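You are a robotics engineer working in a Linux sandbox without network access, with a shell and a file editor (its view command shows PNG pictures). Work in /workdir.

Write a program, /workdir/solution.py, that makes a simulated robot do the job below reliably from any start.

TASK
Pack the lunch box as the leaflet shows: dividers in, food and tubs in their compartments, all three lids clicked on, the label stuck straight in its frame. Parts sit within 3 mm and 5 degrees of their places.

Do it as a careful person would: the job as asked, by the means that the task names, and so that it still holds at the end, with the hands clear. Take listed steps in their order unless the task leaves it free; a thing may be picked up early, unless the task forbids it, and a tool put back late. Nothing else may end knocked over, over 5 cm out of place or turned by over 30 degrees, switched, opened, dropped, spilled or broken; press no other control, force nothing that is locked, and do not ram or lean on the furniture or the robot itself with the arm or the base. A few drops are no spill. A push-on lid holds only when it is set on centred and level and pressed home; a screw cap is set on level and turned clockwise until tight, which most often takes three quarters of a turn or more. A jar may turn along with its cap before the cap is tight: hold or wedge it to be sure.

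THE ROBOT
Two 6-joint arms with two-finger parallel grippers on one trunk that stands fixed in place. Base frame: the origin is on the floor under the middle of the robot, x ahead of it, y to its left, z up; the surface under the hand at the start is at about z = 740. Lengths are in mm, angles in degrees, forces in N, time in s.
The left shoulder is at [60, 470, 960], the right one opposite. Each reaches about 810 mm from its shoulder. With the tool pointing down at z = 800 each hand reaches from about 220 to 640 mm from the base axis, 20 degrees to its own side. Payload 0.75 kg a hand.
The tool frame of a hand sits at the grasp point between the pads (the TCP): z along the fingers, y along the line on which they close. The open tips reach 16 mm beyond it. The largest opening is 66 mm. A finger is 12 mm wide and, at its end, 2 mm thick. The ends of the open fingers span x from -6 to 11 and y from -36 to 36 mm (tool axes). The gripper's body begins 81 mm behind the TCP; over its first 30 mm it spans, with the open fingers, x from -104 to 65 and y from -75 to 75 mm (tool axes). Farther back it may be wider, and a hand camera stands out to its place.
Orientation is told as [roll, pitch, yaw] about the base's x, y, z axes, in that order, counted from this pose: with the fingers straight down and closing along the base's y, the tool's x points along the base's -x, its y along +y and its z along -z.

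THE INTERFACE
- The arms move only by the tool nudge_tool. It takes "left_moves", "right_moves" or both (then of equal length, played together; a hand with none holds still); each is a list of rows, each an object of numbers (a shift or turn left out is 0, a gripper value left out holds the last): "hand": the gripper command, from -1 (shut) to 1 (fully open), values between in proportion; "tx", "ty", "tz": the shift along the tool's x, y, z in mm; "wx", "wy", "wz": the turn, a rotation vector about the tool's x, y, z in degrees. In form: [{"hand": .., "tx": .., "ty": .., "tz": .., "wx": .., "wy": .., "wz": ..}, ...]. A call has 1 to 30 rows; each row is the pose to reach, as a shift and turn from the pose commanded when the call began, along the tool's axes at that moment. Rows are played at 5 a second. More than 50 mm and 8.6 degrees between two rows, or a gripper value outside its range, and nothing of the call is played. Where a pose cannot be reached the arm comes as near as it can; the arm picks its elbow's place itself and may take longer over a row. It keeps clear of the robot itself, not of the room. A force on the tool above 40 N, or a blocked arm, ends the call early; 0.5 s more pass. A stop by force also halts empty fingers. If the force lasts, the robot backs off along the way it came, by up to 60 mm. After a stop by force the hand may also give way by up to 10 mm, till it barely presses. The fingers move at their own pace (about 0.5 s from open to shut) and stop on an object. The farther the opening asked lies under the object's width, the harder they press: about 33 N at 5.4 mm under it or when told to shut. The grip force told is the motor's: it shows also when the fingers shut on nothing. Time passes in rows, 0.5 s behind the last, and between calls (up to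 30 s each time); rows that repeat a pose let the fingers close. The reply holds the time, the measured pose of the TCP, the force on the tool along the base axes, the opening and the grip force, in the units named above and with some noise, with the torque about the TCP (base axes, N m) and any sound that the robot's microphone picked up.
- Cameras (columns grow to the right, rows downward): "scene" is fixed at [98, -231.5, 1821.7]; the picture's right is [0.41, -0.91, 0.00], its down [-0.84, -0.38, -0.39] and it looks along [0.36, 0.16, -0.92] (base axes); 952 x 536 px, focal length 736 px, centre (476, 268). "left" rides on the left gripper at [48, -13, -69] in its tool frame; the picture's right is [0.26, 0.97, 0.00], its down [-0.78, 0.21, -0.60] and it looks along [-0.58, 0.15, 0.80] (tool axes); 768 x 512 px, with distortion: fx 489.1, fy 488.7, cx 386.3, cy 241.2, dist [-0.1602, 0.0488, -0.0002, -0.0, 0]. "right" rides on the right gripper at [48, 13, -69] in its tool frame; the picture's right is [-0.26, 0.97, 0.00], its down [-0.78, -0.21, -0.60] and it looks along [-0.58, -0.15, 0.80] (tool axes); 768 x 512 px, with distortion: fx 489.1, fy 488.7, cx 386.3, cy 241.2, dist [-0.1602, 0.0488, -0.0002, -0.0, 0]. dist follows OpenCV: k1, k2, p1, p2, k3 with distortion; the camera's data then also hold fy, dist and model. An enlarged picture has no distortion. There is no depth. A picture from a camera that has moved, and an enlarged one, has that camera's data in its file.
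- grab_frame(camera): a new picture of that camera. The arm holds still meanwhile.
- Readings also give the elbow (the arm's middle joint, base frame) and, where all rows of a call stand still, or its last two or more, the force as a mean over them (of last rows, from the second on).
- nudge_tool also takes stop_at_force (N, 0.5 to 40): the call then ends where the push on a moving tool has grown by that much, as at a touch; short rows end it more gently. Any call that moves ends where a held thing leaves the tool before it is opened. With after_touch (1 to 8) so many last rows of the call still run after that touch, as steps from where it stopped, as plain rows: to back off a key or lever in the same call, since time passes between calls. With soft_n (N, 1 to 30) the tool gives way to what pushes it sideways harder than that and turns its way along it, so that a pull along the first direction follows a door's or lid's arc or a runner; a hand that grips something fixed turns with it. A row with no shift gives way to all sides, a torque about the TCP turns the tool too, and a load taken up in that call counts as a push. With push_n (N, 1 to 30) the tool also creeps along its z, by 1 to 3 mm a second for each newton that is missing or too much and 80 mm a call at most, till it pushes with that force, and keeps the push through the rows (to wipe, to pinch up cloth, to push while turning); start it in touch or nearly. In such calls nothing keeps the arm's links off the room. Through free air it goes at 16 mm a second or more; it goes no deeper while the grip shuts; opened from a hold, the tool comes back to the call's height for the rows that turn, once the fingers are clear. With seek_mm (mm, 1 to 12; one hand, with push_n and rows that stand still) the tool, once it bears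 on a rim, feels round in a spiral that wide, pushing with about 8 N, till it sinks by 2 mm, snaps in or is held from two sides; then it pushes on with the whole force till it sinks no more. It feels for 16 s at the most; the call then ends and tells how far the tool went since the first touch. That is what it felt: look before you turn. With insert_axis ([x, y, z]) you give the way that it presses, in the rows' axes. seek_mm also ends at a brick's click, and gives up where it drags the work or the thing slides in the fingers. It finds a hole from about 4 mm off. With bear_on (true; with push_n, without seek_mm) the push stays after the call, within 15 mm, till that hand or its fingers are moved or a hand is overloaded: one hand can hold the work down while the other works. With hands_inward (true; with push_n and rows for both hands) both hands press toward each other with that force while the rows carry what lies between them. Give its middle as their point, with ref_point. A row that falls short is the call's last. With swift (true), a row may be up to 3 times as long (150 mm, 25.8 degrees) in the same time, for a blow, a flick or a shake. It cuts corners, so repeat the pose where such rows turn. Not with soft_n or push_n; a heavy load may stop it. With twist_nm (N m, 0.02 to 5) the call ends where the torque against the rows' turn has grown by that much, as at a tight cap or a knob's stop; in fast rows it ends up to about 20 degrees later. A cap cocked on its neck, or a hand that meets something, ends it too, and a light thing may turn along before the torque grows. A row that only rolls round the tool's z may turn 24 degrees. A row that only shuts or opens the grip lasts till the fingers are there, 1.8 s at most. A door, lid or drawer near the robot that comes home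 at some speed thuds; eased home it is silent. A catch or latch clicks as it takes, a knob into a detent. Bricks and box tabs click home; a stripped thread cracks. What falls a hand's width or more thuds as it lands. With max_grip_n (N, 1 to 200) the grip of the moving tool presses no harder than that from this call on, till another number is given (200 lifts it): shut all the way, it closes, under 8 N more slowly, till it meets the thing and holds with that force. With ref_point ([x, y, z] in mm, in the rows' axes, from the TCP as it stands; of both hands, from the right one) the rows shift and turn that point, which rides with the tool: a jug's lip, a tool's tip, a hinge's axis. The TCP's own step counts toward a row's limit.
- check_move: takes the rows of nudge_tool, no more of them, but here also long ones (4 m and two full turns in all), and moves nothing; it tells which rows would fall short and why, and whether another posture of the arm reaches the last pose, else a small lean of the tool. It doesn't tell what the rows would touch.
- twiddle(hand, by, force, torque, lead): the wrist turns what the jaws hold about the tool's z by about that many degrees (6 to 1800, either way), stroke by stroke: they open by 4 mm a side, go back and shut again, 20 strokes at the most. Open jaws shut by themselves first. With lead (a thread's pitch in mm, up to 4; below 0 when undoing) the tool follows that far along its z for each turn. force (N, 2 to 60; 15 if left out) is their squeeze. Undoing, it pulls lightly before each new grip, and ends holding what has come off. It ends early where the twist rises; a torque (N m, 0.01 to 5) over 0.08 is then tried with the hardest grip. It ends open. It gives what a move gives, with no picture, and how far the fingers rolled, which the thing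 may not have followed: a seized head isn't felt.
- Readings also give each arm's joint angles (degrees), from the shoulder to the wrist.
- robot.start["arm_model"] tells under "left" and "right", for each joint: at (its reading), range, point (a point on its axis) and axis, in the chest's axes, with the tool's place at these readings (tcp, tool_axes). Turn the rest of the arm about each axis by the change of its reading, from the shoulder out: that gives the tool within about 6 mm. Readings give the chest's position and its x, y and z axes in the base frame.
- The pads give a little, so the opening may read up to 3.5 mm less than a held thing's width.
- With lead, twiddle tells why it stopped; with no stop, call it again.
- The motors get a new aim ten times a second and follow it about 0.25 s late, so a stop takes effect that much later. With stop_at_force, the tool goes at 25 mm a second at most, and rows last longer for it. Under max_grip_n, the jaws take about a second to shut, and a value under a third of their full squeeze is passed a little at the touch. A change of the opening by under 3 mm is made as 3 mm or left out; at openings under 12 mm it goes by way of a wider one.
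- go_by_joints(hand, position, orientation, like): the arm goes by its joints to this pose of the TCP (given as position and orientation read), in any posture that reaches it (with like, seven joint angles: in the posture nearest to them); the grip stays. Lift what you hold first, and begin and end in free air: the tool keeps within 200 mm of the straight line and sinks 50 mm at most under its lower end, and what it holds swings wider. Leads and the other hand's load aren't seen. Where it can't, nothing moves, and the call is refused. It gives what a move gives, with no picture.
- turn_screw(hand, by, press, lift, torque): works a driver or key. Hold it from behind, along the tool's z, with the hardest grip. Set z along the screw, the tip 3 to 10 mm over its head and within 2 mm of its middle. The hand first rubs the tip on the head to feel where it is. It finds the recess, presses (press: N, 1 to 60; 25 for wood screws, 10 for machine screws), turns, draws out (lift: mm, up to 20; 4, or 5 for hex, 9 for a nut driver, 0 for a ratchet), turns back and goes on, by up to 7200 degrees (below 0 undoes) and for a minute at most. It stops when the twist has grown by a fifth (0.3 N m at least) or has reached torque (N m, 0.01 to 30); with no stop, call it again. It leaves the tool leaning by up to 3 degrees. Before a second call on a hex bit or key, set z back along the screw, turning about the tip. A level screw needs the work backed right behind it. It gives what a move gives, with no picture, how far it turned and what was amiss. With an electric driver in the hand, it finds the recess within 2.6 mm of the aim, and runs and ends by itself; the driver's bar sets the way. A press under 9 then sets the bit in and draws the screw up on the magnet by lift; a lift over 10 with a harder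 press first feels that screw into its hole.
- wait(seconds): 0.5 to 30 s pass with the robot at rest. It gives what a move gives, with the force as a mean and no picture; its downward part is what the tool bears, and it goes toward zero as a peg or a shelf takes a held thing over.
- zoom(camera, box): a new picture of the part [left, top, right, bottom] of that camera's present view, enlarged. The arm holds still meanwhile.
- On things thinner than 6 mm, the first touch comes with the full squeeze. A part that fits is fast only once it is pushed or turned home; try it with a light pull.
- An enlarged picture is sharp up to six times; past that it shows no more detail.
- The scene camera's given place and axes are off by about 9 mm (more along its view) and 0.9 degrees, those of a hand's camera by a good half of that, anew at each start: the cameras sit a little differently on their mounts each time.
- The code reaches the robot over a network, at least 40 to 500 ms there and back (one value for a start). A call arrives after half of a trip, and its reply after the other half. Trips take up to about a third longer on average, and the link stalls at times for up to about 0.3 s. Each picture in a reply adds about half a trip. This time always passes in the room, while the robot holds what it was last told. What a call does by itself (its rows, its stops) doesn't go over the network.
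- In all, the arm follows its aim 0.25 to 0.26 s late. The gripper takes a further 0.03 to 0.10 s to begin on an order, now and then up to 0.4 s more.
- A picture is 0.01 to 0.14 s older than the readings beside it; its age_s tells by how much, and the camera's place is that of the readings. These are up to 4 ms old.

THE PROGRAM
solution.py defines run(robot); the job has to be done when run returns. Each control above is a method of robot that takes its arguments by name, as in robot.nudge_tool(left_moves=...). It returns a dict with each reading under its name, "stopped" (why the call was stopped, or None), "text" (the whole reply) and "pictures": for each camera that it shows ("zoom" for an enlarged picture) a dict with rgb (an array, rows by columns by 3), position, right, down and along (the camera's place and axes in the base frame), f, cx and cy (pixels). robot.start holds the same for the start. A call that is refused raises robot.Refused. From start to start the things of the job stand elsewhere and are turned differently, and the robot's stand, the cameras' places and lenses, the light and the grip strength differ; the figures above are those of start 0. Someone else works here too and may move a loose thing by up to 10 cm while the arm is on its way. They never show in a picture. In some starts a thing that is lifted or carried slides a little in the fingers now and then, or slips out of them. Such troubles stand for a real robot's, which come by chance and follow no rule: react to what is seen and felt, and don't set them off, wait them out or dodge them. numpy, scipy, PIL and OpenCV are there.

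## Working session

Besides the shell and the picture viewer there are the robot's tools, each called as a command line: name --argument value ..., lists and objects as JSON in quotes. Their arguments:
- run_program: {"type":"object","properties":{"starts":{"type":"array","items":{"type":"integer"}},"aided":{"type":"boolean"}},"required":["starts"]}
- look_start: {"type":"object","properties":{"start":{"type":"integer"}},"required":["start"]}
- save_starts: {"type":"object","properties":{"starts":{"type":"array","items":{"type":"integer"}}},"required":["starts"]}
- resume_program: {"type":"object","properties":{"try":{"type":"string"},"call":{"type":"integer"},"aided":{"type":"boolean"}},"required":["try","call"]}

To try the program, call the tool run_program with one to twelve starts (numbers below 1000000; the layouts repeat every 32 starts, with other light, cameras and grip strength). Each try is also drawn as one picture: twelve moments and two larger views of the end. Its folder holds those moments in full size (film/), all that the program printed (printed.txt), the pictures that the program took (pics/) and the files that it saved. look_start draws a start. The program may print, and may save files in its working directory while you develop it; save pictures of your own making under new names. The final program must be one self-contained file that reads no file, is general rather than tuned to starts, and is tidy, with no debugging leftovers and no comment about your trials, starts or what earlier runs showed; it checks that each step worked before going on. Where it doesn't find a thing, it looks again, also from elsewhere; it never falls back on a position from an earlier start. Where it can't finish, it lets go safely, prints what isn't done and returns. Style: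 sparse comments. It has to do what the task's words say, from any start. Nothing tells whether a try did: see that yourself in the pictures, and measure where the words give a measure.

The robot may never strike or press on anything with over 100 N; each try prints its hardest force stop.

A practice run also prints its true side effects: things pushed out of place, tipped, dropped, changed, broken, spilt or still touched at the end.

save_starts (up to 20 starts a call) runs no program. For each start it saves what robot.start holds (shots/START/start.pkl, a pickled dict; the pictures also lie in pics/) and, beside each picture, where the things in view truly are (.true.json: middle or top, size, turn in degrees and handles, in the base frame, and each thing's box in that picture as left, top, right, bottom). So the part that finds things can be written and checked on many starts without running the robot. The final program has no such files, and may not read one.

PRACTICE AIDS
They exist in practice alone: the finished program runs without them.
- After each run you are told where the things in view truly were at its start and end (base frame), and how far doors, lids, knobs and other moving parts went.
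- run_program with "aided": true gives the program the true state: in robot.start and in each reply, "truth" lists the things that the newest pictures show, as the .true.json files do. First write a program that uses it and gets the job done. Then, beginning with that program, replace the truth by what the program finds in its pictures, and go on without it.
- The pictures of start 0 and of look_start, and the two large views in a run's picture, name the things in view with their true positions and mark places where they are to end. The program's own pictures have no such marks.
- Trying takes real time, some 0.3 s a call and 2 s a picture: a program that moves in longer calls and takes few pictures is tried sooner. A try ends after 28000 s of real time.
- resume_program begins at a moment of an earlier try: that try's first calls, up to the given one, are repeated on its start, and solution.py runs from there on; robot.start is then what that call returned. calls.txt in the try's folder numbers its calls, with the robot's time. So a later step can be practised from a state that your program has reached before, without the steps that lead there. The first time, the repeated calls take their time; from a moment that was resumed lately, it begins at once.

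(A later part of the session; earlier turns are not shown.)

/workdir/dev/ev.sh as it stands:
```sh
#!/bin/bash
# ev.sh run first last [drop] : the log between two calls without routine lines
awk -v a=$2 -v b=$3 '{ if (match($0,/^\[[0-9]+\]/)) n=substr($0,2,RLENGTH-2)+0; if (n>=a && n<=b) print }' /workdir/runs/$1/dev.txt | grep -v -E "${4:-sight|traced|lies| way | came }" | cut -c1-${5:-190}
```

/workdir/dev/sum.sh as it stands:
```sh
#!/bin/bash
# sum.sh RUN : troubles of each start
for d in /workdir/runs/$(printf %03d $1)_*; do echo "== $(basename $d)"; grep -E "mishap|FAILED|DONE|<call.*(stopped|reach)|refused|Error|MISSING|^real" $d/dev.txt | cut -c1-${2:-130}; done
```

run_program --starts '[158,159,160,161,162,163,164,165,166,167,168,169]' --aided true

```text
start 158: the program ran to its end; ended at 1764 s after 811 calls; force stops 0; side effects: none; picture: runs/075_start158/film.png
truly, at the start (base frame, mm): cream lunch box middle [334.0, -187.0, 765.0], turned -81.0 degrees; long divider middle [594.0, -144.0, 766.0], turned -91.0 degrees; short divider middle [524.0, -143.0, 766.0], turned -91.0 degrees; short divider middle [559.0, -143.0, 766.0], turned -91.0 degrees; small croquette middle [327.0, 267.0, 759.0], turned -89.0 degrees; glazed rib middle [328.0, 167.0, 758.0], turned -89.0 degrees; rice roll slice middle [329.0, 72.0, 755.0], turned -89.0 degrees; rice roll slice middle [253.0, 71.0, 755.0], turned -89.0 degrees; chicken bite middle [249.0, 271.0, 758.0], turned -89.0 degrees; chicken bite middle [250.0, 204.0, 758.0], turned -89.0 degrees; chicken bite middle [251.0, 137.0, 758.0], turned -89.0 degrees; radish tub middle [447.0, 41.0, 755.0], turned 89.0 degrees; sauce tub middle [425.0, 175.0, 755.0], turned 168.0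 degrees; lunch box label middle [503.0, -381.0, 815.0], turned -85.0 degrees; round tub lid middle [605.0, 157.0, 745.0], turned 7.0 degrees; round tub lid middle [527.0, 1.0, 745.0], turned -105.0 degrees
truly, at the end (base frame, mm): cream lunch box middle [334.0, -182.0, 765.0], turned -79.0 degrees; long divider middle [334.0, -182.0, 764.0], turned -79.0 degrees; short divider middle [341.0, -222.0, 764.0], turned -169.0 degrees; short divider middle [326.0, -142.0, 764.0], turned 11.0 degrees; small croquette middle [361.0, -95.0, 759.0], turned -78.0 degrees; glazed rib middle [376.0, -174.0, 758.0], turned -78.0 degrees; rice roll slice middle [295.0, -108.0, 755.0], turned -124.0 degrees; rice roll slice middle [256.0, -117.0, 755.0], turned -94.0 degrees; chicken bite middle [375.0, -255.0, 758.0], turned -83.0 degrees; chicken bite middle [406.0, -231.0, 758.0], turned -106.0 degrees; chicken bite middle [414.0, -268.0, 758.0], turned -110.0 degrees; radish tub middle [292.0, -191.0, 759.0], turned 56.0 degrees; sauce tub middle [307.0, -270.0, 759.0], turned 134.0 degrees; lunch box label middle [336.0, -182.0, 793.0], turned -78.0 degrees; round tub lid middle [292.0, -191.0, 773.0], turned -43.0 degrees; round tub lid middle [307.0, -270.0, 773.0], turned -147.0 degrees

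start 159: the program ran to its end; ended at 1551 s after 729 calls; force stops 0; side effects: none; picture: runs/075_start159/film.png
truly, at the start (base frame, mm): cream lunch box middle [313.0, -39.0, 765.0], turned -91.0 degrees; long divider middle [588.0, -81.0, 766.0], turned -88.0 degrees; short divider middle [518.0, -83.0, 766.0], turned -88.0 degrees; short divider middle [553.0, -82.0, 766.0], turned -88.0 degrees; small croquette middle [295.0, 384.0, 759.0], turned -84.0 degrees; glazed rib middle [306.0, 285.0, 758.0], turned -84.0 degrees; rice roll slice middle [316.0, 190.0, 755.0], turned -84.0 degrees; rice roll slice middle [241.0, 182.0, 755.0], turned -84.0 degrees; chicken bite middle [217.0, 380.0, 758.0], turned -84.0 degrees; chicken bite middle [224.0, 313.0, 758.0], turned -84.0 degrees; chicken bite middle [232.0, 247.0, 758.0], turned -84.0 degrees; radish tub middle [539.0, 278.0, 755.0], turned -69.0 degrees; sauce tub middle [457.0, 340.0, 755.0], turned -73.0 degrees; lunch box label middle [447.0, -344.0, 815.0], turned -73.0 degrees; round tub lid middle [545.0, 97.0, 745.0], turned 8.0 degrees; round tub lid middle [430.0, 184.0, 745.0], turned -163.0 degrees
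truly, at the end (base frame, mm): cream lunch box middle [308.0, -32.0, 765.0], turned -92.0 degrees; long divider middle [308.0, -32.0, 764.0], turned -92.0 degrees; short divider middle [306.0, -72.0, 764.0], turned -2.0 degrees; short divider middle [309.0, 9.0, 764.0], turned 178.0 degrees; small croquette middle [354.0, 47.0, 759.0], turned -92.0 degrees; glazed rib middle [349.0, -34.0, 758.0], turned -92.0 degrees; rice roll slice middle [286.0, 49.0, 755.0], turned -101.0 degrees; rice roll slice middle [247.0, 49.0, 755.0], turned -82.0 degrees; chicken bite middle [368.0, -94.0, 758.0], turned -57.0 degrees; chicken bite middle [367.0, -133.0, 758.0], turned -87.0 degrees; chicken bite middle [332.0, -114.0, 758.0], turned -72.0 degrees; radish tub middle [264.0, -31.0, 759.0], turned -113.0 degrees; sauce tub middle [263.0, -110.0, 759.0], turned -135.0 degrees; lunch box label middle [308.0, -32.0, 793.0], turned -92.0 degrees; round tub lid middle [263.0, -110.0, 773.0], turned -42.0 degrees; round tub lid middle [264.0, -31.0, 773.0], turned 164.0 degrees

start 160: the program ran to its end; ended at 1616 s after 866 calls; force stops 0; side effects: none; picture: runs/075_start160/film.png
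truly, at the start (base frame, mm): cream lunch box middle [429.0, -148.0, 765.0], turned -93.0 degrees; long divider middle [673.0, -145.0, 766.0], turned -76.0 degrees; short divider middle [605.0, -161.0, 766.0], turned -76.0 degrees; short divider middle [639.0, -153.0, 766.0], turned -76.0 degrees; small croquette middle [427.0, 293.0, 759.0], turned -95.0 degrees; glazed rib middle [420.0, 193.0, 758.0], turned -95.0 degrees; rice roll slice middle [412.0, 98.0, 755.0], turned -95.0 degrees; rice roll slice middle [336.0, 104.0, 755.0], turned -95.0 degrees; chicken bite middle [350.0, 303.0, 758.0], turned -95.0 degrees; chicken bite middle [345.0, 237.0, 758.0], turned -95.0 degrees; chicken bite middle [339.0, 170.0, 758.0], turned -95.0 degrees; radish tub middle [718.0, 197.0, 755.0], turned 111.0 degrees; sauce tub middle [575.0, 186.0, 755.0], turned 140.0 degrees; lunch box label middle [577.0, -442.0, 815.0], turned -83.0 degrees; round tub lid middle [609.0, 66.0, 745.0], turned 114.0 degrees; round tub lid middle [578.0, 283.0, 745.0], turned -166.0 degrees
truly, at the end (base frame, mm): cream lunch box middle [419.0, -154.0, 765.0], turned -95.0 degrees; long divider middle [419.0, -155.0, 764.0], turned -95.0 degrees; short divider middle [423.0, -114.0, 764.0], turned -5.0 degrees; short divider middle [416.0, -195.0, 764.0], turned -5.0 degrees; small croquette middle [470.0, -79.0, 759.0], turned -94.0 degrees; glazed rib middle [461.0, -157.0, 758.0], turned -94.0 degrees; rice roll slice middle [402.0, -71.0, 755.0], turned -130.0 degrees; rice roll slice middle [363.0, -70.0, 755.0], turned -119.0 degrees; chicken bite middle [437.0, -236.0, 758.0], turned -161.0 degrees; chicken bite middle [475.0, -219.0, 758.0], turned -178.0 degrees; chicken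 bite middle [471.0, -259.0, 758.0], turned -129.0 degrees; radish tub middle [376.0, -152.0, 759.0], turned 47.0 degrees; sauce tub middle [369.0, -230.0, 759.0], turned 105.0 degrees; lunch box label middle [419.0, -156.0, 793.0], turned -95.0 degrees; round tub lid middle [376.0, -152.0, 773.0], turned 79.0 degrees; round tub lid middle [369.0, -230.0, 773.0], turned 100.0 degrees

start 161: the program ran to its end; ended at 3908 s after 1634 calls; force stops 0; side effects: none; picture: runs/075_start161/film.png
truly, at the start (base frame, mm): cream lunch box middle [331.0, -161.0, 765.0], turned -104.0 degrees; long divider middle [563.0, -192.0, 766.0], turned -79.0 degrees; short divider middle [494.0, -206.0, 766.0], turned -79.0 degrees; short divider middle [529.0, -199.0, 766.0], turned -79.0 degrees; small croquette middle [302.0, 250.0, 759.0], turned -90.0 degrees; glazed rib middle [303.0, 150.0, 758.0], turned -90.0 degrees; rice roll slice middle [304.0, 54.0, 755.0], turned -90.0 degrees; rice roll slice middle [228.0, 54.0, 755.0], turned -90.0 degrees; chicken bite middle [225.0, 253.0, 758.0], turned -90.0 degrees; chicken bite middle [225.0, 186.0, 758.0], turned -90.0 degrees; chicken bite middle [225.0, 119.0, 758.0], turned -90.0 degrees; radish tub middle [399.0, 78.0, 755.0], turned 167.0 degrees; sauce tub middle [495.0, 86.0, 755.0], turned -13.0 degrees; lunch box label middle [494.0, -418.0, 815.0], turned -94.0 degrees; round tub lid middle [534.0, -22.0, 745.0], turned 98.0 degrees; round tub lid middle [498.0, 228.0, 745.0], turned -130.0 degrees
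truly, at the end (base frame, mm): cream lunch box middle [300.0, -78.0, 765.0], turned -95.0 degrees; long divider middle [300.0, -78.0, 764.0], turned -95.0 degrees; short divider middle [303.0, -38.0, 764.0], turned -4.0 degrees; short divider middle [296.0, -119.0, 764.0], turned -5.0 degrees; small croquette middle [349.0, 0.0, 759.0], turned 88.0 degrees; glazed rib middle [342.0, -81.0, 758.0], turned 86.0 degrees; rice roll slice middle [283.0, 3.0, 755.0], turned -96.0 degrees; rice roll slice middle [244.0, 6.0, 755.0], turned -100.0 degrees; chicken bite middle [357.0, -143.0, 758.0], turned -84.0 degrees; chicken bite middle [354.0, -182.0, 758.0], turned -98.0 degrees; chicken bite middle [319.0, -160.0, 758.0], turned 11.0 degrees; radish tub middle [257.0, -75.0, 759.0], turned 176.0 degrees; sauce tub middle [250.0, -154.0, 759.0], turned -80.0 degrees; lunch box label middle [299.0, -78.0, 793.0], turned -95.0 degrees; round tub lid middle [257.0, -75.0, 773.0], turned 133.0 degrees; round tub lid middle [250.0, -154.0, 773.0], turned -107.0 degrees

start 162: the program ran to its end; ended at 1461 s after 813 calls; force stops 0; side effects: none; picture: runs/075_start162/film.png
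truly, at the start (base frame, mm): cream lunch box middle [348.0, -179.0, 765.0], turned -86.0 degrees; long divider middle [564.0, -134.0, 766.0], turned -89.0 degrees; short divider middle [494.0, -136.0, 766.0], turned -89.0 degrees; short divider middle [529.0, -135.0, 766.0], turned -89.0 degrees; small croquette middle [323.0, 278.0, 759.0], turned -85.0 degrees; glazed rib middle [332.0, 178.0, 758.0], turned -85.0 degrees; rice roll slice middle [340.0, 83.0, 755.0], turned -85.0 degrees; rice roll slice middle [264.0, 77.0, 755.0], turned -85.0 degrees; chicken bite middle [245.0, 276.0, 758.0], turned -85.0 degrees; chicken bite middle [251.0, 209.0, 758.0], turned -85.0 degrees; chicken bite middle [256.0, 142.0, 758.0], turned -85.0 degrees; radish tub middle [486.0, 235.0, 755.0], turned 91.0 degrees; sauce tub middle [589.0, 235.0, 755.0], turned -17.0 degrees; lunch box label middle [482.0, -386.0, 815.0], turned -101.0 degrees; round tub lid middle [452.0, 28.0, 745.0], turned -165.0 degrees; round tub lid middle [547.0, 131.0, 745.0], turned 150.0 degrees
truly, at the end (base frame, mm): cream lunch box middle [350.0, -174.0, 765.0], turned -85.0 degrees; long divider middle [350.0, -174.0, 764.0], turned -85.0 degrees; short divider middle [353.0, -214.0, 764.0], turned -175.0 degrees; short divider middle [346.0, -134.0, 764.0], turned -175.0 degrees; small croquette middle [385.0, -91.0, 759.0], turned -83.0 degrees; glazed rib middle [393.0, -171.0, 758.0], turned -85.0 degrees; rice roll slice middle [319.0, -97.0, 755.0], turned -141.0 degrees; rice roll slice middle [280.0, -101.0, 755.0], turned -110.0 degrees; chicken bite middle [415.0, -229.0, 758.0], turned -109.0 degrees; chicken bite middle [382.0, -253.0, 758.0], turned -159.0 degrees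; chicken bite middle [419.0, -268.0, 758.0], turned -94.0 degrees; radish tub middle [307.0, -178.0, 759.0], turned 35.0 degrees; sauce tub middle [313.0, -258.0, 759.0], turned -72.0 degrees; lunch box label middle [350.0, -176.0, 793.0], turned -85.0 degrees; round tub lid middle [313.0, -258.0, 773.0], turned -115.0 degrees; round tub lid middle [307.0, -178.0, 773.0], turned 95.0 degrees

start 163: the program ran to its end; ended at 1668 s after 746 calls; force stops 0; side effects: none; picture: runs/075_start163/film.png
truly, at the start (base frame, mm): cream lunch box middle [380.0, -140.0, 765.0], turned -99.0 degrees; long divider middle [607.0, -226.0, 766.0], turned -88.0 degrees; short divider middle [537.0, -228.0, 766.0], turned -88.0 degrees; short divider middle [572.0, -227.0, 766.0], turned -88.0 degrees; small croquette middle [359.0, 273.0, 759.0], turned -92.0 degrees; glazed rib middle [357.0, 174.0, 758.0], turned -92.0 degrees; rice roll slice middle [353.0, 78.0, 755.0], turned -92.0 degrees; rice roll slice middle [277.0, 81.0, 755.0], turned -92.0 degrees; chicken bite middle [282.0, 280.0, 758.0], turned -92.0 degrees; chicken bite middle [280.0, 213.0, 758.0], turned -92.0 degrees; chicken bite middle [278.0, 146.0, 758.0], turned -92.0 degrees; radish tub middle [505.0, 194.0, 755.0], turned -68.0 degrees; sauce tub middle [561.0, 46.0, 755.0], turned 173.0 degrees; lunch box label middle [540.0, -425.0, 815.0], turned -112.0 degrees; round tub lid middle [528.0, 312.0, 745.0], turned -113.0 degrees; round tub lid middle [672.0, 137.0, 745.0], turned -16.0 degrees
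truly, at the end (base frame, mm): cream lunch box middle [374.0, -133.0, 765.0], turned -100.0 degrees; long divider middle [374.0, -133.0, 764.0], turned -99.0 degrees; short divider middle [367.0, -173.0, 764.0], turned -10.0 degrees; short divider middle [380.0, -93.0, 764.0], turned -9.0 degrees; small croquette middle [429.0, -60.0, 759.0], turned -99.0 degrees; glazed rib middle [416.0, -141.0, 758.0], turned -99.0 degrees; rice roll slice middle [363.0, -50.0, 755.0], turned -84.0 degrees; rice roll slice middle [324.0, -44.0, 755.0], turned -91.0 degrees; chicken bite middle [418.0, -242.0, 758.0], turned -33.0 degrees; chicken bite middle [384.0, -216.0, 758.0], turned -147.0 degrees; chicken bite middle [423.0, -203.0, 758.0], turned -162.0 degrees; radish tub middle [330.0, -126.0, 759.0], turned -155.0 degrees; sauce tub middle [317.0, -206.0, 759.0], turned 73.0 degrees; lunch box label middle [374.0, -133.0, 794.0], turned -99.0 degrees; round tub lid middle [317.0, -206.0, 773.0], turned -122.0 degrees; round tub lid middle [330.0, -126.0, 773.0], turned -101.0 degrees

start 164: the program ran to its end; ended at 1944 s after 925 calls; force stops 0; side effects: none; picture: runs/075_start164/film.png
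truly, at the start (base frame, mm): cream lunch box middle [316.0, -143.0, 765.0], turned -82.0 degrees; long divider middle [538.0, -153.0, 766.0], turned -100.0 degrees; short divider middle [470.0, -141.0, 766.0], turned -100.0 degrees; short divider middle [504.0, -147.0, 766.0], turned -100.0 degrees; small croquette middle [317.0, 264.0, 759.0], turned -92.0 degrees; glazed rib middle [314.0, 164.0, 758.0], turned -92.0 degrees; rice roll slice middle [311.0, 69.0, 755.0], turned -92.0 degrees; rice roll slice middle [235.0, 71.0, 755.0], turned -92.0 degrees; chicken bite middle [240.0, 271.0, 758.0], turned -92.0 degrees; chicken bite middle [238.0, 204.0, 758.0], turned -92.0 degrees; chicken bite middle [236.0, 137.0, 758.0], turned -92.0 degrees; radish tub middle [460.0, 238.0, 755.0], turned -2.0 degrees; sauce tub middle [415.0, 39.0, 755.0], turned -176.0 degrees; lunch box label middle [455.0, -418.0, 815.0], turned -97.0 degrees; round tub lid middle [500.0, 58.0, 745.0], turned -180.0 degrees; round tub lid middle [572.0, 284.0, 745.0], turned 103.0 degrees
truly, at the end (base frame, mm): cream lunch box middle [320.0, -136.0, 765.0], turned -81.0 degrees; long divider middle [320.0, -136.0, 764.0], turned -81.0 degrees; short divider middle [326.0, -176.0, 764.0], turned -171.0 degrees; short divider middle [313.0, -96.0, 764.0], turned -171.0 degrees; small croquette middle [349.0, -50.0, 759.0], turned -80.0 degrees; glazed rib middle [361.0, -129.0, 758.0], turned -81.0 degrees; rice roll slice middle [245.0, -67.0, 755.0], turned -113.0 degrees; rice roll slice middle [284.0, -61.0, 755.0], turned -91.0 degrees; chicken bite middle [359.0, -211.0, 758.0], turned -176.0 degrees; chicken bite middle [395.0, -224.0, 758.0], turned -128.0 degrees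; chicken bite middle [391.0, -184.0, 758.0], turned 164.0 degrees; radish tub middle [277.0, -142.0, 759.0], turned -37.0 degrees; sauce tub middle [289.0, -222.0, 759.0], turned -107.0 degrees; lunch box label middle [320.0, -137.0, 793.0], turned -81.0 degrees; round tub lid middle [277.0, -142.0, 773.0], turned 146.0 degrees; round tub lid middle [289.0, -222.0, 773.0], turned 67.0 degrees

start 165: the program ran to its end; ended at 1605 s after 703 calls; force stops 0; side effects: none; picture: runs/075_start165/film.png
truly, at the start (base frame, mm): cream lunch box middle [299.0, -238.0, 765.0], turned -85.0 degrees; long divider middle [514.0, -206.0, 766.0], turned -102.0 degrees; short divider middle [446.0, -192.0, 766.0], turned -102.0 degrees; short divider middle [480.0, -199.0, 766.0], turned -102.0 degrees; small croquette middle [339.0, 209.0, 759.0], turned -84.0 degrees; glazed rib middle [349.0, 109.0, 758.0], turned -84.0 degrees; rice roll slice middle [358.0, 14.0, 755.0], turned -84.0 degrees; rice roll slice middle [282.0, 7.0, 755.0], turned -84.0 degrees; chicken bite middle [261.0, 205.0, 758.0], turned -84.0 degrees; chicken bite middle [267.0, 139.0, 758.0], turned -84.0 degrees; chicken bite middle [274.0, 72.0, 758.0], turned -84.0 degrees; radish tub middle [622.0, 123.0, 755.0], turned 12.0 degrees; sauce tub middle [474.0, 216.0, 755.0], turned -62.0 degrees; lunch box label middle [508.0, -510.0, 815.0], turned -89.0 degrees; round tub lid middle [488.0, 2.0, 745.0], turned -18.0 degrees; round tub lid middle [518.0, 116.0, 745.0], turned -173.0 degrees
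truly, at the end (base frame, mm): cream lunch box middle [309.0, -230.0, 765.0], turned -85.0 degrees; long divider middle [309.0, -230.0, 764.0], turned -85.0 degrees; short divider middle [312.0, -270.0, 764.0], turned -175.0 degrees; short divider middle [306.0, -189.0, 764.0], turned -175.0 degrees; small croquette middle [345.0, -147.0, 759.0], turned -85.0 degrees; glazed rib middle [352.0, -226.0, 758.0], turned -85.0 degrees; rice roll slice middle [278.0, -151.0, 755.0], turned -126.0 degrees; rice roll slice middle [240.0, -156.0, 755.0], turned -59.0 degrees; chicken bite middle [341.0, -308.0, 758.0], turned -140.0 degrees; chicken bite middle [378.0, -324.0, 758.0], turned -108.0 degrees; chicken bite middle [375.0, -285.0, 758.0], turned -141.0 degrees; radish tub middle [267.0, -233.0, 759.0], turned -29.0 degrees; sauce tub middle [271.0, -314.0, 759.0], turned -115.0 degrees; lunch box label middle [309.0, -230.0, 793.0], turned -85.0 degrees; round tub lid middle [267.0, -233.0, 773.0], turned 48.0 degrees; round tub lid middle [271.0, -314.0, 773.0], turned 133.0 degrees

start 166: the program ran to its end; ended at 1754 s after 803 calls; force stops 0; side effects: none; picture: runs/075_start166/film.png
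truly, at the start (base frame, mm): cream lunch box middle [335.0, -204.0, 765.0], turned 92.0 degrees; long divider middle [559.0, -287.0, 766.0], turned -92.0 degrees; short divider middle [489.0, -284.0, 766.0], turned -92.0 degrees; short divider middle [524.0, -285.0, 766.0], turned -92.0 degrees; small croquette middle [359.0, 223.0, 759.0], turned -90.0 degrees; glazed rib middle [359.0, 124.0, 758.0], turned -90.0 degrees; rice roll slice middle [358.0, 28.0, 755.0], turned -90.0 degrees; rice roll slice middle [282.0, 29.0, 755.0], turned -90.0 degrees; chicken bite middle [281.0, 228.0, 758.0], turned -90.0 degrees; chicken bite middle [281.0, 161.0, 758.0], turned -90.0 degrees; chicken bite middle [281.0, 94.0, 758.0], turned -90.0 degrees; radish tub middle [652.0, 77.0, 755.0], turned 30.0 degrees; sauce tub middle [536.0, 20.0, 755.0], turned -64.0 degrees; lunch box label middle [467.0, -554.0, 815.0], turned -95.0 degrees; round tub lid middle [494.0, 148.0, 745.0], turned -21.0 degrees; round tub lid middle [586.0, 206.0, 745.0], turned 152.0 degrees
truly, at the end (base frame, mm): cream lunch box middle [336.0, -196.0, 765.0], turned 94.0 degrees; long divider middle [336.0, -196.0, 764.0], turned -86.0 degrees; short divider middle [339.0, -236.0, 764.0], turned -176.0 degrees; short divider middle [333.0, -156.0, 764.0], turned -176.0 degrees; small croquette middle [372.0, -113.0, 759.0], turned 95.0 degrees; glazed rib middle [377.0, -193.0, 758.0], turned -85.0 degrees; rice roll slice middle [307.0, -119.0, 755.0], turned -92.0 degrees; rice roll slice middle [267.0, -122.0, 755.0], turned -94.0 degrees; chicken bite middle [402.0, -253.0, 758.0], turned -129.0 degrees; chicken bite middle [367.0, -275.0, 758.0], turned -146.0 degrees; chicken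 bite middle [406.0, -290.0, 758.0], turned 168.0 degrees; radish tub middle [294.0, -199.0, 759.0], turned -84.0 degrees; sauce tub middle [299.0, -280.0, 759.0], turned -104.0 degrees; lunch box label middle [335.0, -196.0, 793.0], turned -85.0 degrees; round tub lid middle [299.0, -280.0, 773.0], turned -77.0 degrees; round tub lid middle [294.0, -199.0, 773.0], turned 111.0 degrees

start 167: the program ran to its end; ended at 1592 s after 825 calls; force stops 0; side effects: none; picture: runs/075_start167/film.png
truly, at the start (base frame, mm): cream lunch box middle [362.0, -85.0, 765.0], turned -103.0 degrees; long divider middle [627.0, -139.0, 766.0], turned -77.0 degrees; short divider middle [559.0, -156.0, 766.0], turned -77.0 degrees; short divider middle [593.0, -148.0, 766.0], turned -77.0 degrees; small croquette middle [349.0, 328.0, 759.0], turned -90.0 degrees; glazed rib middle [350.0, 228.0, 758.0], turned -90.0 degrees; rice roll slice middle [350.0, 133.0, 755.0], turned -90.0 degrees; rice roll slice middle [274.0, 132.0, 755.0], turned -90.0 degrees; chicken bite middle [271.0, 332.0, 758.0], turned -90.0 degrees; chicken bite middle [271.0, 265.0, 758.0], turned -90.0 degrees; chicken bite middle [272.0, 198.0, 758.0], turned -90.0 degrees; radish tub middle [543.0, 24.0, 755.0], turned 165.0 degrees; sauce tub middle [470.0, 97.0, 755.0], turned 90.0 degrees; lunch box label middle [596.0, -443.0, 815.0], turned -76.0 degrees; round tub lid middle [610.0, 113.0, 745.0], turned 3.0 degrees; round tub lid middle [680.0, 216.0, 745.0], turned 85.0 degrees
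truly, at the end (base frame, mm): cream lunch box middle [355.0, -78.0, 765.0], turned -104.0 degrees; long divider middle [355.0, -78.0, 764.0], turned -104.0 degrees; short divider middle [346.0, -117.0, 764.0], turned -14.0 degrees; short divider middle [365.0, -39.0, 764.0], turned -14.0 degrees; small croquette middle [415.0, -10.0, 759.0], turned -103.0 degrees; glazed rib middle [397.0, -87.0, 758.0], turned -103.0 degrees; rice roll slice middle [352.0, 4.0, 755.0], turned -103.0 degrees; rice roll slice middle [312.0, 15.0, 755.0], turned -95.0 degrees; chicken bite middle [359.0, -162.0, 758.0], turned -129.0 degrees; chicken bite middle [400.0, -150.0, 758.0], turned -14.0 degrees; chicken bite middle [391.0, -190.0, 758.0], turned -32.0 degrees; radish tub middle [312.0, -69.0, 759.0], turned 150.0 degrees; sauce tub middle [294.0, -146.0, 759.0], turned 76.0 degrees; lunch box label middle [354.0, -78.0, 793.0], turned -104.0 degrees; round tub lid middle [294.0, -146.0, 773.0], turned -41.0 degrees; round tub lid middle [312.0, -69.0, 773.0], turned 26.0 degrees

start 168: the program ran to its end; ended at 1436 s after 817 calls; force stops 0; side effects: none; picture: runs/075_start168/film.png
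truly, at the start (base frame, mm): cream lunch box middle [366.0, -174.0, 765.0], turned -8.0 degrees; long divider middle [602.0, -125.0, 766.0], turned -90.0 degrees; short divider middle [532.0, -125.0, 766.0], turned -90.0 degrees; short divider middle [567.0, -125.0, 766.0], turned -90.0 degrees; small croquette middle [350.0, 251.0, 759.0], turned -89.0 degrees; glazed rib middle [351.0, 151.0, 758.0], turned -89.0 degrees; rice roll slice middle [352.0, 55.0, 755.0], turned -89.0 degrees; rice roll slice middle [276.0, 55.0, 755.0], turned -89.0 degrees; chicken bite middle [272.0, 254.0, 758.0], turned -89.0 degrees; chicken bite middle [272.0, 187.0, 758.0], turned -89.0 degrees; chicken bite middle [273.0, 120.0, 758.0], turned -89.0 degrees; radish tub middle [476.0, 39.0, 755.0], turned 63.0 degrees; sauce tub middle [579.0, 37.0, 755.0], turned 1.0 degrees; lunch box label middle [486.0, -459.0, 815.0], turned -79.0 degrees; round tub lid middle [733.0, 214.0, 745.0], turned -175.0 degrees; round tub lid middle [599.0, 274.0, 745.0], turned 104.0 degrees
truly, at the end (base frame, mm): cream lunch box middle [363.0, -168.0, 765.0], turned -10.0 degrees; long divider middle [363.0, -169.0, 764.0], turned -10.0 degrees; short divider middle [403.0, -176.0, 764.0], turned -100.0 degrees; short divider middle [324.0, -162.0, 764.0], turned -100.0 degrees; small croquette middle [291.0, -113.0, 759.0], turned -9.0 degrees; glazed rib middle [370.0, -126.0, 758.0], turned -9.0 degrees; rice roll slice middle [280.0, -178.0, 755.0], turned -99.0 degrees; rice roll slice middle [273.0, -218.0, 755.0], turned -111.0 degrees; chicken bite middle [447.0, -157.0, 758.0], turned -128.0 degrees; chicken bite middle [472.0, -124.0, 758.0], turned 170.0 degrees; chicken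 bite middle [433.0, -117.0, 758.0], turned -99.0 degrees; radish tub middle [356.0, -210.0, 759.0], turned 25.0 degrees; sauce tub middle [436.0, -224.0, 759.0], turned -23.0 degrees; lunch box label middle [364.0, -168.0, 793.0], turned -9.0 degrees; round tub lid middle [356.0, -210.0, 773.0], turned 41.0 degrees; round tub lid middle [436.0, -224.0, 773.0], turned 49.0 degrees

start 169: the program ran to its end; ended at 1652 s after 831 calls; force stops 0; side effects: none; picture: runs/075_start169/film.png
truly, at the start (base frame, mm): cream lunch box middle [376.0, -109.0, 765.0], turned 82.0 degrees; long divider middle [612.0, -193.0, 766.0], turned -82.0 degrees; short divider middle [543.0, -202.0, 766.0], turned -82.0 degrees; short divider middle [577.0, -198.0, 766.0], turned -82.0 degrees; small croquette middle [389.0, 312.0, 759.0], turned -98.0 degrees; glazed rib middle [376.0, 213.0, 758.0], turned -98.0 degrees; rice roll slice middle [363.0, 119.0, 755.0], turned -98.0 degrees; rice roll slice middle [288.0, 129.0, 755.0], turned -98.0 degrees; chicken bite middle [312.0, 327.0, 758.0], turned -98.0 degrees; chicken bite middle [303.0, 261.0, 758.0], turned -98.0 degrees; chicken bite middle [294.0, 194.0, 758.0], turned -98.0 degrees; radish tub middle [542.0, 82.0, 755.0], turned 137.0 degrees; sauce tub middle [555.0, 186.0, 755.0], turned -140.0 degrees; lunch box label middle [554.0, -478.0, 815.0], turned -62.0 degrees; round tub lid middle [567.0, 301.0, 745.0], turned -81.0 degrees; round tub lid middle [658.0, 197.0, 745.0], turned 54.0 degrees
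truly, at the end (base frame, mm): cream lunch box middle [372.0, -101.0, 765.0], turned 81.0 degrees; long divider middle [372.0, -101.0, 764.0], turned -99.0 degrees; short divider middle [379.0, -60.0, 764.0], turned -9.0 degrees; short divider middle [366.0, -140.0, 764.0], turned -9.0 degrees; small croquette middle [427.0, -28.0, 759.0], turned -101.0 degrees; glazed rib middle [415.0, -108.0, 758.0], turned -99.0 degrees; rice roll slice middle [361.0, -19.0, 755.0], turned -108.0 degrees; rice roll slice middle [322.0, -13.0, 755.0], turned -108.0 degrees; chicken bite middle [417.0, -209.0, 758.0], turned -45.0 degrees; chicken bite middle [386.0, -184.0, 758.0], turned -151.0 degrees; chicken bite middle [424.0, -170.0, 758.0], turned -163.0 degrees; radish tub middle [328.0, -94.0, 759.0], turned 144.0 degrees; sauce tub middle [318.0, -173.0, 759.0], turned 152.0 degrees; lunch box label middle [372.0, -101.0, 793.0], turned -99.0 degrees; round tub lid middle [318.0, -173.0, 773.0], turned -158.0 degrees; round tub lid middle [328.0, -94.0, 773.0], turned 16.0 degrees
```

```bash
cd /workdir; dev/sum.sh 75 110 | awk '{k=$0; sub(/^\[[0-9]+\] */,"",k); if(k==p){n++} else {if(n)print "   x" n+1; print; n=0}; p=k}' | head -120; python3 dev/score.py 75
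```

```text
== 075_start158
   <call 74 t=219.4> stopped in row 9 (right hand): the held thing left the tool; the commanded pose is now th
[74]    mishap the right hand was stopped on its way
   x2
[411]    mishap the chicken bite isn't where it was
DONE
real 2042 s, cpu 225 s, sim 1763.1
== 075_start159
DONE
real 1994 s, cpu 271 s, sim 1550.0
== 075_start160
DONE
real 1903 s, cpu 207 s, sim 1615.8
== 075_start161
[881]    mishap the box has moved
[921]    mishap the tub lid isn't where it was
   x3
DONE
real 3884 s, cpu 740 s, sim 3907.5
== 075_start162
[442]    mishap the chicken bite isn't where it was
DONE
real 1788 s, cpu 185 s, sim 1461.0
== 075_start163
[402]    mishap the rice roll isn't where it was
DONE
real 1938 s, cpu 201 s, sim 1667.2
== 075_start164
[526]    mishap the rice roll isn't where it was
DONE
real 2207 s, cpu 275 s, sim 1942.8
== 075_start165
[410]    mishap the rice roll isn't where it was
DONE
real 1834 s, cpu 183 s, sim 1604.4
== 075_start166
DONE
real 2027 s, cpu 267 s, sim 1753.2
== 075_start167
[467]    mishap the left hand met something on its way down
DONE
real 2005 s, cpu 271 s, sim 1591.7
== 075_start168
[446]    mishap the radish tub isn't where it was
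DONE
real 1737 s, cpu 193 s, sim 1435.3
== 075_start169
   <call 194 t=426.5> stopped in row 7 (right hand): the held thing left the tool; the commanded pose is now t
[194]    mishap the right hand was stopped on its way
   x2
   <call 421 t=934.6> stopped in row 7 (left hand): the held thing left the tool; the commanded pose is now th
[421]    mishap the left hand was stopped on its way
   x2
[665]    mishap the tub lid isn't where it was
DONE
real 1969 s, cpu 251 s, sim 1651.4
075_start158 landings 3 15 ['label 2.0(0.4,2.0) a1 t0 z793']
075_start159 landings 2 15 ['rib 2.0(0.6,-2.0) a0 t0 z758', 'label 0.0(0.0,0.0) a0 t0 z793']
075_start160 landings 2 15 ['label 2.0(2.0,0.2) a0 t0 z793']
075_start161 landings 3 15 ['label 1.0(0.1,-1.0) a-0 t0 z793']
075_start162 landings 2 15 ['label 2.0(2.0,-0.2) a0 t0 z793']
075_start163 landings 2 15 ['label 0.0(0.0,0.0) a1 t2 z794']
075_start164 landings 2 15 ['bite 2.7(-2.5,1.1) a0 t0 z758', 'label 1.0(1.0,-0.2) a0 t0 z793']
075_start165 landings 2 15 ['tub 2.2(0.4,-2.2) a0 t0 z759', 'label 0.0(0.0,0.0) a0 t0 z793', 'lid 2.2(0.4,-2.2) a0 t0 z773']
075_start166 landings 2 15 ['bite 2.2(-1.3,1.8) a0 t0 z758', 'label 1.0(-0.1,-1.0) a1 t0 z793']
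075_start167 landings 2 15 ['bite 2.1(-2.0,-0.4) a0 t0 z758', 'label 1.0(0.2,-1.0) a0 t0 z793']
075_start168 landings 2 15 ['label 1.0(1.0,0.2) a1 t0 z793']
075_start169 landings 2 15 ['label 0.0(0.0,0.0) a0 t0 z793']
```

```bash
cd /workdir && grep -E 'boxed cost|relay cost|mishap|drawn|DONE|FAILED|real |<call' runs/075_start161/dev.txt | cut -c1-100 | head -80; grep 'sight box' runs/075_start161/dev.txt | awk '{print $1,$4,$5,$(NF-4),$(NF-3)}' | awk 'NR%6==0' | tr '\n' ';'
```

```text
[73] long divider right boxed cost 2.3 lean 0 [ 327.2  -160.29  744.  ] [ 29.53  58.01  49.33  -0.48
[119] short divider right boxed cost 1.7 lean 0 [ 335.33 -127.13  744.  ] [ 34.54  45.39  74.44  -0.
[172] short divider right boxed cost 1.8 lean 0 [ 310.21 -202.94  744.  ] [ 27.67  47.99  69.3   -0.
[224] radish tub right relay cost 4.7 lean 20 [486. -74. 740.] [60.23 60.67 47.66 -6.89 51.15 19.94]
[247] croquette left relay cost 1.7 lean 0 [408.  74. 740.] [ 42.68  20.73 126.17   1.25  31.81 -45.
[267] croquette right boxed cost 22.6 lean 20 [384.59 -95.67 744.  ] [57.21 61.2  47.11  1.02 50.4  
[302] croquette right boxed cost 16.1 lean 0 [385.07 -95.72 744.  ] [ 49.48  42.74  80.91  -0.43  55
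[339] rib left relay cost 1.6 lean 0 [408.  74. 740.] [ 53.12  29.67 108.31   1.19  40.73 -35.42] [ 
[358] rib right boxed cost 14.5 lean 20 [ 366.81 -173.65  744.  ] [57.05 61.73 46.54  1.42 50.47 -3.
[402] chicken bite left relay cost 1.6 lean 0 [398.  66. 740.] [  53.55   14.26  139.01    1.18   25
[422] chicken bite right boxed cost 13.0 lean 24 [ 370.99 -237.22  744.  ] [ 62.46  59.07  53.14 -17
[455] chicken bite right boxed cost 15.4 lean 24 [ 369.84 -237.27  744.  ] [  45.97   23.24  126.52 
[487] chicken bite right boxed cost 15.6 lean 24 [ 369.82 -237.33  744.  ] [ 46.03  23.37 126.04 -51
[520] chicken bite left relay cost 1.4 lean 0 [398.  68. 740.] [  60.5    20.45  126.73    1.14   31
[543] chicken bite right boxed cost 9.9 lean 23 [ 360.84 -274.63  744.  ] [ 62.29  59.07  53.05 -16.
[579] chicken bite right boxed cost 9.3 lean 23 [ 360.54 -274.72  744.  ] [ 44.77  21.72 129.41 -51.
[617] chicken bite left relay cost 2.5 lean 5 [220. -60. 740.] [  62.86   28.54  110.75    7.67   41
[646] chicken bite right boxed cost 3.8 lean 5 [ 329.6  -247.25  744.  ] [  66.59   35.79   96.44   
[680] rice roll right boxed cost 2.7 lean 0 [281.44 -70.65 744.  ] [  73.03   52.76   61.79   -0.4  
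[709] rice roll right boxed cost 8.2 lean 0 [281.44 -70.66 744.  ] [60.64 36.3  94.04 -0.4  48.32 75
[740] rice roll right boxed cost 3.7 lean 0 [320.33 -79.98 744.  ] [65.24 60.57 46.12 -0.42 71.97 66
[799] radish tub right boxed cost 4.3 lean 0 [ 282.24 -153.1   744.  ] [43.15 61.35 44.   -0.45 73.3
[844] sauce tub left relay cost 2.8 lean 0 [226.  58. 744.] [  41.59   59.53   47.58    1.24   71.6 
[865] sauce tub right boxed cost 4.4 lean 0 [ 263.55 -230.93  744.  ] [  72.81   53.28   58.66   -0.
[881]    mishap the box has moved
[917] tub lid right boxed cost 12.3 lean 20 [ 282.64 -126.56  769.5 ] [ 41.88  63.84  44.     7.2   
[921]    mishap the tub lid isn't where it was
[949] tub lid right boxed cost 10.9 lean 20 [ 282.64 -126.55  769.5 ] [ 42.77  60.88  50.04  12.83  
   <call 1002 t=2477.6> None ['heard: snap']
[1015] chicken bite right relay cost 16.4 lean 0 [228. -32. 740.] [  43.17   23.89  118.15   -0.42  
[1033] chicken bite right boxed cost 10.4 lean 24 [ 357.16 -250.97  744.  ] [ 49.43  25.06 122.61 -4
[1066] chicken bite right boxed cost 3.6 lean 5 [ 327.16 -222.63  744.  ] [  67.46   39.9    88.19  
[1102] tub lid left relay cost 3.0 lean 0 [240.  70. 744.] [28.41 44.87 80.41  1.3  53.44 59.67] [65
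[1121] tub lid right boxed cost 5.7 lean 0 [ 260.76 -204.14  769.5 ] [71.46 58.76 51.35 -0.41 68.54 
[1125]    mishap the tub lid isn't where it was
[1150] tub lid right boxed cost 16.0 lean 10 [ 240.86 -175.43  769.5 ] None [ 53.73  18.05 125.74  1
[1154]    mishap the tub lid isn't where it was
[1180] tub lid left boxed cost 16.8 lean 20 [ 232.7  -151.45  769.5 ] [ 54.49  31.41 110.47  30.58  
   <call 1251 t=3124.4> None ['heard: snap']
[1259] croquette left boxed cost 25.9 lean 6 [334.67  -0.19 744.  ] [ 61.26  50.34  65.79  -4.18  58
[1287] rib right boxed cost 9.7 lean 5 [325.86 -79.27 744.  ] [ 54.27  36.45  94.15   2.95  43.72 -2
[1315] chicken bite right relay cost 22.2 lean 12 [446. -60. 740.] [ 54.45  33.43 100.89  -7.7   54.
[1333] chicken bite right boxed cost 22.3 lean 24 [ 338.84 -141.68  744.  ] [ 57.68  27.94 116.34 -4
[1360] chicken bite right boxed cost 18.9 lean 24 [ 335.09 -179.92  744.  ] [ 57.94  28.34 115.65 -4
[1390] chicken bite right boxed cost 2.7 lean 0 [ 299.74 -158.93  744.  ] [46.36 56.96 54.44 -0.44 6
[1421] rice roll right boxed cost 9.2 lean 0 [227.81   9.37 744.  ] [  71.4    44.94   76.81   -0.4 
[1441] rice roll left boxed cost 14.5 lean 0 [267.69   5.48 744.  ] [64.84 44.13 77.87  1.14 56.71 6
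[1469] closed tub right boxed cost 10.9 lean 10 [ 232.12 -151.8   744.  ] [ 59.17  26.97 109.87   3.
[1507]    drawn 10.763182701138021 [23.76  2.33  1.13  0.12  0.17  0.65] [-8.1 -7.4  3.8]
[1521] big lid right boxed cost 2.5 lean 0 [300.11 -76.03 781.5 ] [-18.35  19.2  127.62  -0.62  31.8
   <call 1560 t=3776.9> None ['heard: snap']
DONE
real 3884 s, cpu 740 s, sim 3907.5
[138] [ 324.69 [([329.0, -166.0,;[160] [ 319.78 [([324.0, -165.0,;[296] [ 325. [([329.0, -164.0,;[481] [ 324.12 [([328.0, -164.0,;[670] [ 324.05 [([328.0, -164.0,;[812] [ 324.03 [([328.0, -164.0,;[883] [ 324.55 [([329.0, -139.0,;[1054] [ 324.63 [([329.0, -139.0,;[1158] [282.8 -89.06 [([288.0, -76.0,;[1283] [283.03 -75.41 [([287.0, -76.0,;[1437] [282.74 -76.39 [([286.0, -77.0,;[1513] [300.11 -76.03 [([304.0, -77.0,;
```

```bash
cd /workdir && tail -32 runs/075_start163/dev.txt | cut -c1-220; ls runs/075_start163/film | tail -4
```

```text
   <call 695 t=1560.8> None ['heard: snap']
[695]       press 15 [-0.37  0.1  -0.15  0.08 -0.16 -0.04] [ 2.5  3.3 21.4]
== checkpoint 698 t 1569.3
[699]       sight box [ 369.4  -131.17  740.  ] -99.0 score 1 fit 1.00 vis 1.00 [([374.0, -133.0, 765.0], -100.0, 0)]
[701]       traced label [ 537.98 -421.56  815.5 ] -111.3 fit 1.00 vis 1.00 like 0.85 [([540.0, -425.0, 815.0], -112.0, 0)]
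[701] label plan (np.float64(0.3076966020852658), 0) (25, 60)
[702]       way [-0.38 -1.76 -1.47  0.28  0.4  -0.16]
[705]       came [-4.25 -2.4  -7.38 -0.3   1.37 -0.32]
[706]    label [-2.77  0.99  1.47  0.1  -0.15 -0.04] fit 0.98 vis 0.79 [([540.0, -425.0, 815.0], -112.0, 0)]
[711]    pinch [-1.58  0.15 -3.52 -0.42  0.66  0.17] 15.0 [([540.0, -425.0, 815.0], -112.0, 0)]
[713]    pinched [ 0.24  0.18  0.18 -0.54 -0.25  0.12] 0.0 [([541.0, -425.0, 820.0], -112.0, 0)]
[715]       way [-2.6  -1.44 -4.84 -0.6   0.58 -0.03]
[717]       came [ -2.33  -3.7  -10.54  -1.23   0.77  -0.14]
[718]       frame [-0.15 -0.79  0.21] 0.0 fit 0.69 vis 0.42
[723]       frame [1.48 0.25 0.35] -0.1 fit 0.84 vis 0.34
[723]       band [-2.06  0.33  0.  ] 0.6 tilt 17 fit 1.00 vis 0.76 [([382.0, -133.0, 813.0], -99.0, 33)] [([374.0, -133.0, 765.0], -100.0, 0)]
[726]       frame [-1.45 -0.16  0.29] -0.0 fit 0.93 vis 0.36
[726]       band [ 1.54 -0.19  0.  ] -0.3 tilt 12 fit 0.99 vis 0.78 [([380.0, -136.0, 812.0], -100.0, 30)] [([374.0, -133.0, 765.0], -100.0, 0)]
[729]       frame [0.   0.21 0.23] 0.0 fit 0.93 vis 0.35
[729]       band [-0.81 -0.9   0.  ] -0.2 tilt 14 fit 1.00 vis 0.77 [([380.0, -133.0, 812.0], -100.0, 32)] [([374.0, -133.0, 765.0], -100.0, 0)]
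[732]       frame [0.   0.02 0.44] -0.0 fit 0.89 vis 0.35
[732]       band [-0.15  0.02  0.  ] 0.1 tilt 12 fit 1.00 vis 0.77 [([381.0, -134.0, 812.0], -100.0, 31)] [([374.0, -133.0, 765.0], -100.0, 0)]
[734]       frame [ 0.15 -0.05  0.24] 0.1 fit 0.81 vis 0.40
[734]       band [-0.47  1.08  0.  ] -0.0 tilt 1 fit 1.00 vis 0.78 [([380.0, -134.0, 804.0], -100.0, 1)] [([374.0, -133.0, 765.0], -100.0, 0)]
[738]       frame [-0.06 -0.33 -0.16] 0.0 fit 1.00 vis 0.40
[738]       band [-0.44  0.9   0.  ] 0.3 tilt 1 fit 0.99 vis 0.89 [([374.0, -133.0, 794.0], -99.0, 2)] [([374.0, -133.0, 765.0], -100.0, 0)]
[739]       came [-2.89  1.74 -2.44  0.15  0.55  0.4 ]
[746]       sight box [ 369.08 -131.42  740.  ] -99.0 score 1 fit 1.00 vis 1.00 [([374.0, -133.0, 765.0], -100.0, 0)]
[746]       frame [-0.19  0.13 -0.79] -0.0 fit 1.00 vis 1.00
[746]       band [-0.48  0.43  0.  ] -0.0 tilt 1 fit 0.98 vis 1.00 [([374.0, -133.0, 794.0], -99.0, 2)] [([374.0, -133.0, 765.0], -100.0, 0)]
DONE
real 1938 s, cpu 201 s, sim 1667.2
08_982s.png
09_1223s.png
10_1431s.png
11_1668s.png
```

```bash
cd /workdir && dev/ev.sh 075_start161 864 884 'traced|lies' 200 | head -30; echo ...; dev/ev.sh 075_start161 1095 1160 'lies|traced [cr]' 200 | head -70
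```

```text
[865] sauce tub right boxed cost 4.4 lean 0 [ 263.55 -230.93  744.  ] [  72.81   53.28   58.66   -0.41   66.7  -105.57] [ 50.18  17.52 128.57  -0.39  32.59 -69.76]
[867]       way [ -3.64  -7.09 -24.07  -2.47   1.06   0.06]
[868]       came [ -0.85  -3.63 -11.03  -0.88  -0.01  -0.1 ]
[869]    spot [-0.84  0.34  0.  ]
[871]       lower [-1.53 -1.76 -4.58 -0.5   0.04  0.17] [-0.2  2.1  1.8]
[875]    grip [ 0.77  1.54  2.12  0.48 -0.59  0.28] width 47.8 force 6.2
[876]       way [-1.51  0.92  0.6   0.48  0.13  0.41]
[877]       came [ 1.12  0.75  1.28  0.61 -0.18 -0.01]
[878]       sight box [ 318.08 -161.68  740.  ] -105.5 score 1 fit 0.65 vis 0.65 [([329.0, -139.0, 765.0], -105.0, 0)]
[879]       sight box [ 317.47 -163.89  740.  ] -105.5 score 1 fit 0.65 vis 0.66 [([329.0, -139.0, 765.0], -105.0, 0)]
[880]       sight box [ 324.29 -138.29  740.  ] -105.5 score 1 fit 0.98 vis 0.61 [([329.0, -139.0, 765.0], -105.0, 0)]
[881]       sight box [ 324.56 -138.21  740.  ] -105.5 score 1 fit 0.92 vis 0.62 [([329.0, -139.0, 765.0], -105.0, 0)]
[881]    mishap the box has moved
[882]       came [-1.8  -2.7   0.51 -0.09  0.21  0.1 ]
[883]       sight box [ 324.55 -138.25  740.  ] -105.5 score 1 fit 0.95 vis 0.64 [([329.0, -139.0, 765.0], -105.0, 0)]
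[884]    trim [-0.22 -0.26 -0.36 -0.05  0.05 -0.01] 63 77
[884]    in hand [ 1.18 -0.32 -1.37 -0.   -0.    0.  ] fit 0.89 vis 0.73 [ 260.29 -208.21  805.43] -90.4 0.4 [([265.0, -208.0, 820.0], -104.0, 1)]
...
[1096]    above [ 0.96  0.14  0.28 -0.03  0.1  -0.07]
[1096]       traced sauce tub [ 260.76 -204.14  744.  ] -0.0 fit 1.00 vis 1.00 like 0.85 [([265.0, -205.0, 759.0], -104.0, 0)]
== checkpoint 1096 t 2741.5
[1097]       way [-1.14  1.06 -4.73 -0.25  1.1   0.35]
[1098]       came [ 1.23  0.09 -3.55  0.42  0.12 -0.03]
[1100]       traced [ 0.    0.75 -3.  ] 0.78 of 1.00
[1102] tub lid left relay cost 3.0 lean 0 [240.  70. 744.] [28.41 44.87 80.41  1.3  53.44 59.67] [65.06 35.59 98.31  1.13 44.82 66.43]
[1103]       way [-0.17 -0.06 -4.34  0.03  0.7  -0.01]
[1104]       came [ 0.48  0.56 -2.12  0.64 -0.02  0.21]
[1105]       traced [-0.75  1.5  -1.  ] 0.79 of 1.00
[1105]    spot [-0.75  1.5   0.  ]
[1109]       lower [ 1.32  0.19  0.   -0.07 -0.01  0.07] [ 1.2 -0.1  2.1]
[1111]    grip [ 1.5  -0.33  0.08 -0.3  -0.03  0.17] width 55.8 force 9.9
[1112]       way [ 2.76  1.4  -0.26  0.15 -0.6   0.17]
[1113]       came [ 0.05  2.42 -0.37  0.53 -0.38  0.19]
[1114]       lower [-0.08  0.37 -0.85  0.11 -0.24  0.14] [-2.9  4.4  1.7]
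[1115]    release [-0.08  0.27  0.65  0.11 -0.24  0.14] [ 0.3 -1.  -1.4]
== checkpoint 1117 t 2786.3
[1118]       way [ 0.2   2.01 -3.78  0.61  0.49  0.1 ]
[1119]       came [ 1.77  1.43 -3.69  0.8  -0.09  0.15]
[1121]       traced [0.75 0.   1.  ] 0.87 of 1.00
[1121] tub lid right boxed cost 5.7 lean 0 [ 260.76 -204.14  769.5 ] [71.46 58.76 51.35 -0.41 68.54 73.09] [ 52.81  18.79 123.75  -0.39  36.13  24.9 ]
[1123]       way [ -5.05  -5.84 -22.99  -2.47   1.11  -0.09]
[1124]       came [  5.6   -8.66 -12.39  -1.7   -0.1   -0.59]
[1125]       traced [  6.75 -12.     3.  ] 0.13 of 1.00
[1125]    mishap the tub lid isn't where it was
[1128]       sight box [ 323.96 -138.49  740.  ] -105.0 score 1 fit 0.06 vis 1.00 [([298.0, -102.0, 765.0], -97.0, 0)]
[1130]       sight box [ 294.21 -101.05  740.  ] -97.1 score 1 fit 0.99 vis 1.00 [([298.0, -102.0, 765.0], -97.0, 0)]
[1131]       sight box [ 294.44 -101.05  740.  ] -97.1 score 1 fit 1.00 vis 1.00 [([298.0, -102.0, 765.0], -97.0, 0)]
[1133]       way [  0.82  -3.63 -12.8   -1.48   1.55  -0.3 ]
[1134]       came [ 0.28 -1.26 -8.47 -1.1   0.44 -0.19]
[1136]    above [ 0.52  0.53  0.37 -0.1   0.03 -0.09]
[1136]       traced sauce tub [ 242.12 -178.42  744.  ] -0.0 fit 1.00 vis 1.00 like 0.88 [([246.0, -179.0, 759.0], -96.0, 0)]
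== checkpoint 1136 t 2857.6
[1137]       way [ 1.35  0.49 -3.21  0.78  0.44  0.08]
[1138]       came [ 0.74  0.01 -1.81  0.61 -0.21  0.18]
[1141]       way [ 1.24  0.96 -3.05  0.49  0.26  0.29]
[1142]       came [ 1.35  1.01 -3.    0.62 -0.3   0.13]
[1144]       traced [0. 0. 3.] 0.86 of 1.00
[1145]       way [ 1.86  1.15 -2.81  0.52  0.23  0.23]
[1146]       came [-0.1   0.73 -2.14  0.69 -0.2   0.21]
[1148]       traced [-0.75 -0.75  2.  ] 0.88 of 1.00
[1150] tub lid right boxed cost 16.0 lean 10 [ 240.86 -175.43  769.5 ] None [ 53.73  18.05 125.74  15.92  30.79 -71.1 ]
[1152]       way [  0.56  -6.5  -24.75  -2.4    1.04  -0.2 ]
[1153]       came [  1.22  -6.8  -12.47  -1.23  -0.22  -0.28]
[1154]       traced [ 5.25 11.25  3.  ] 0.34 of 0.88
[1154]    mishap the tub lid isn't where it was
[1158]       sight box [282.8  -89.06 740.  ] -95.6 score 1 fit 0.64 vis 1.00 [([288.0, -76.0, 765.0], -95.0, 0)]
[1160]       sight box [284.01 -75.69 740.  ] -95.6 score 1 fit 0.99 vis 1.00 [([288.0, -76.0, 765.0], -95.0, 0)]
```

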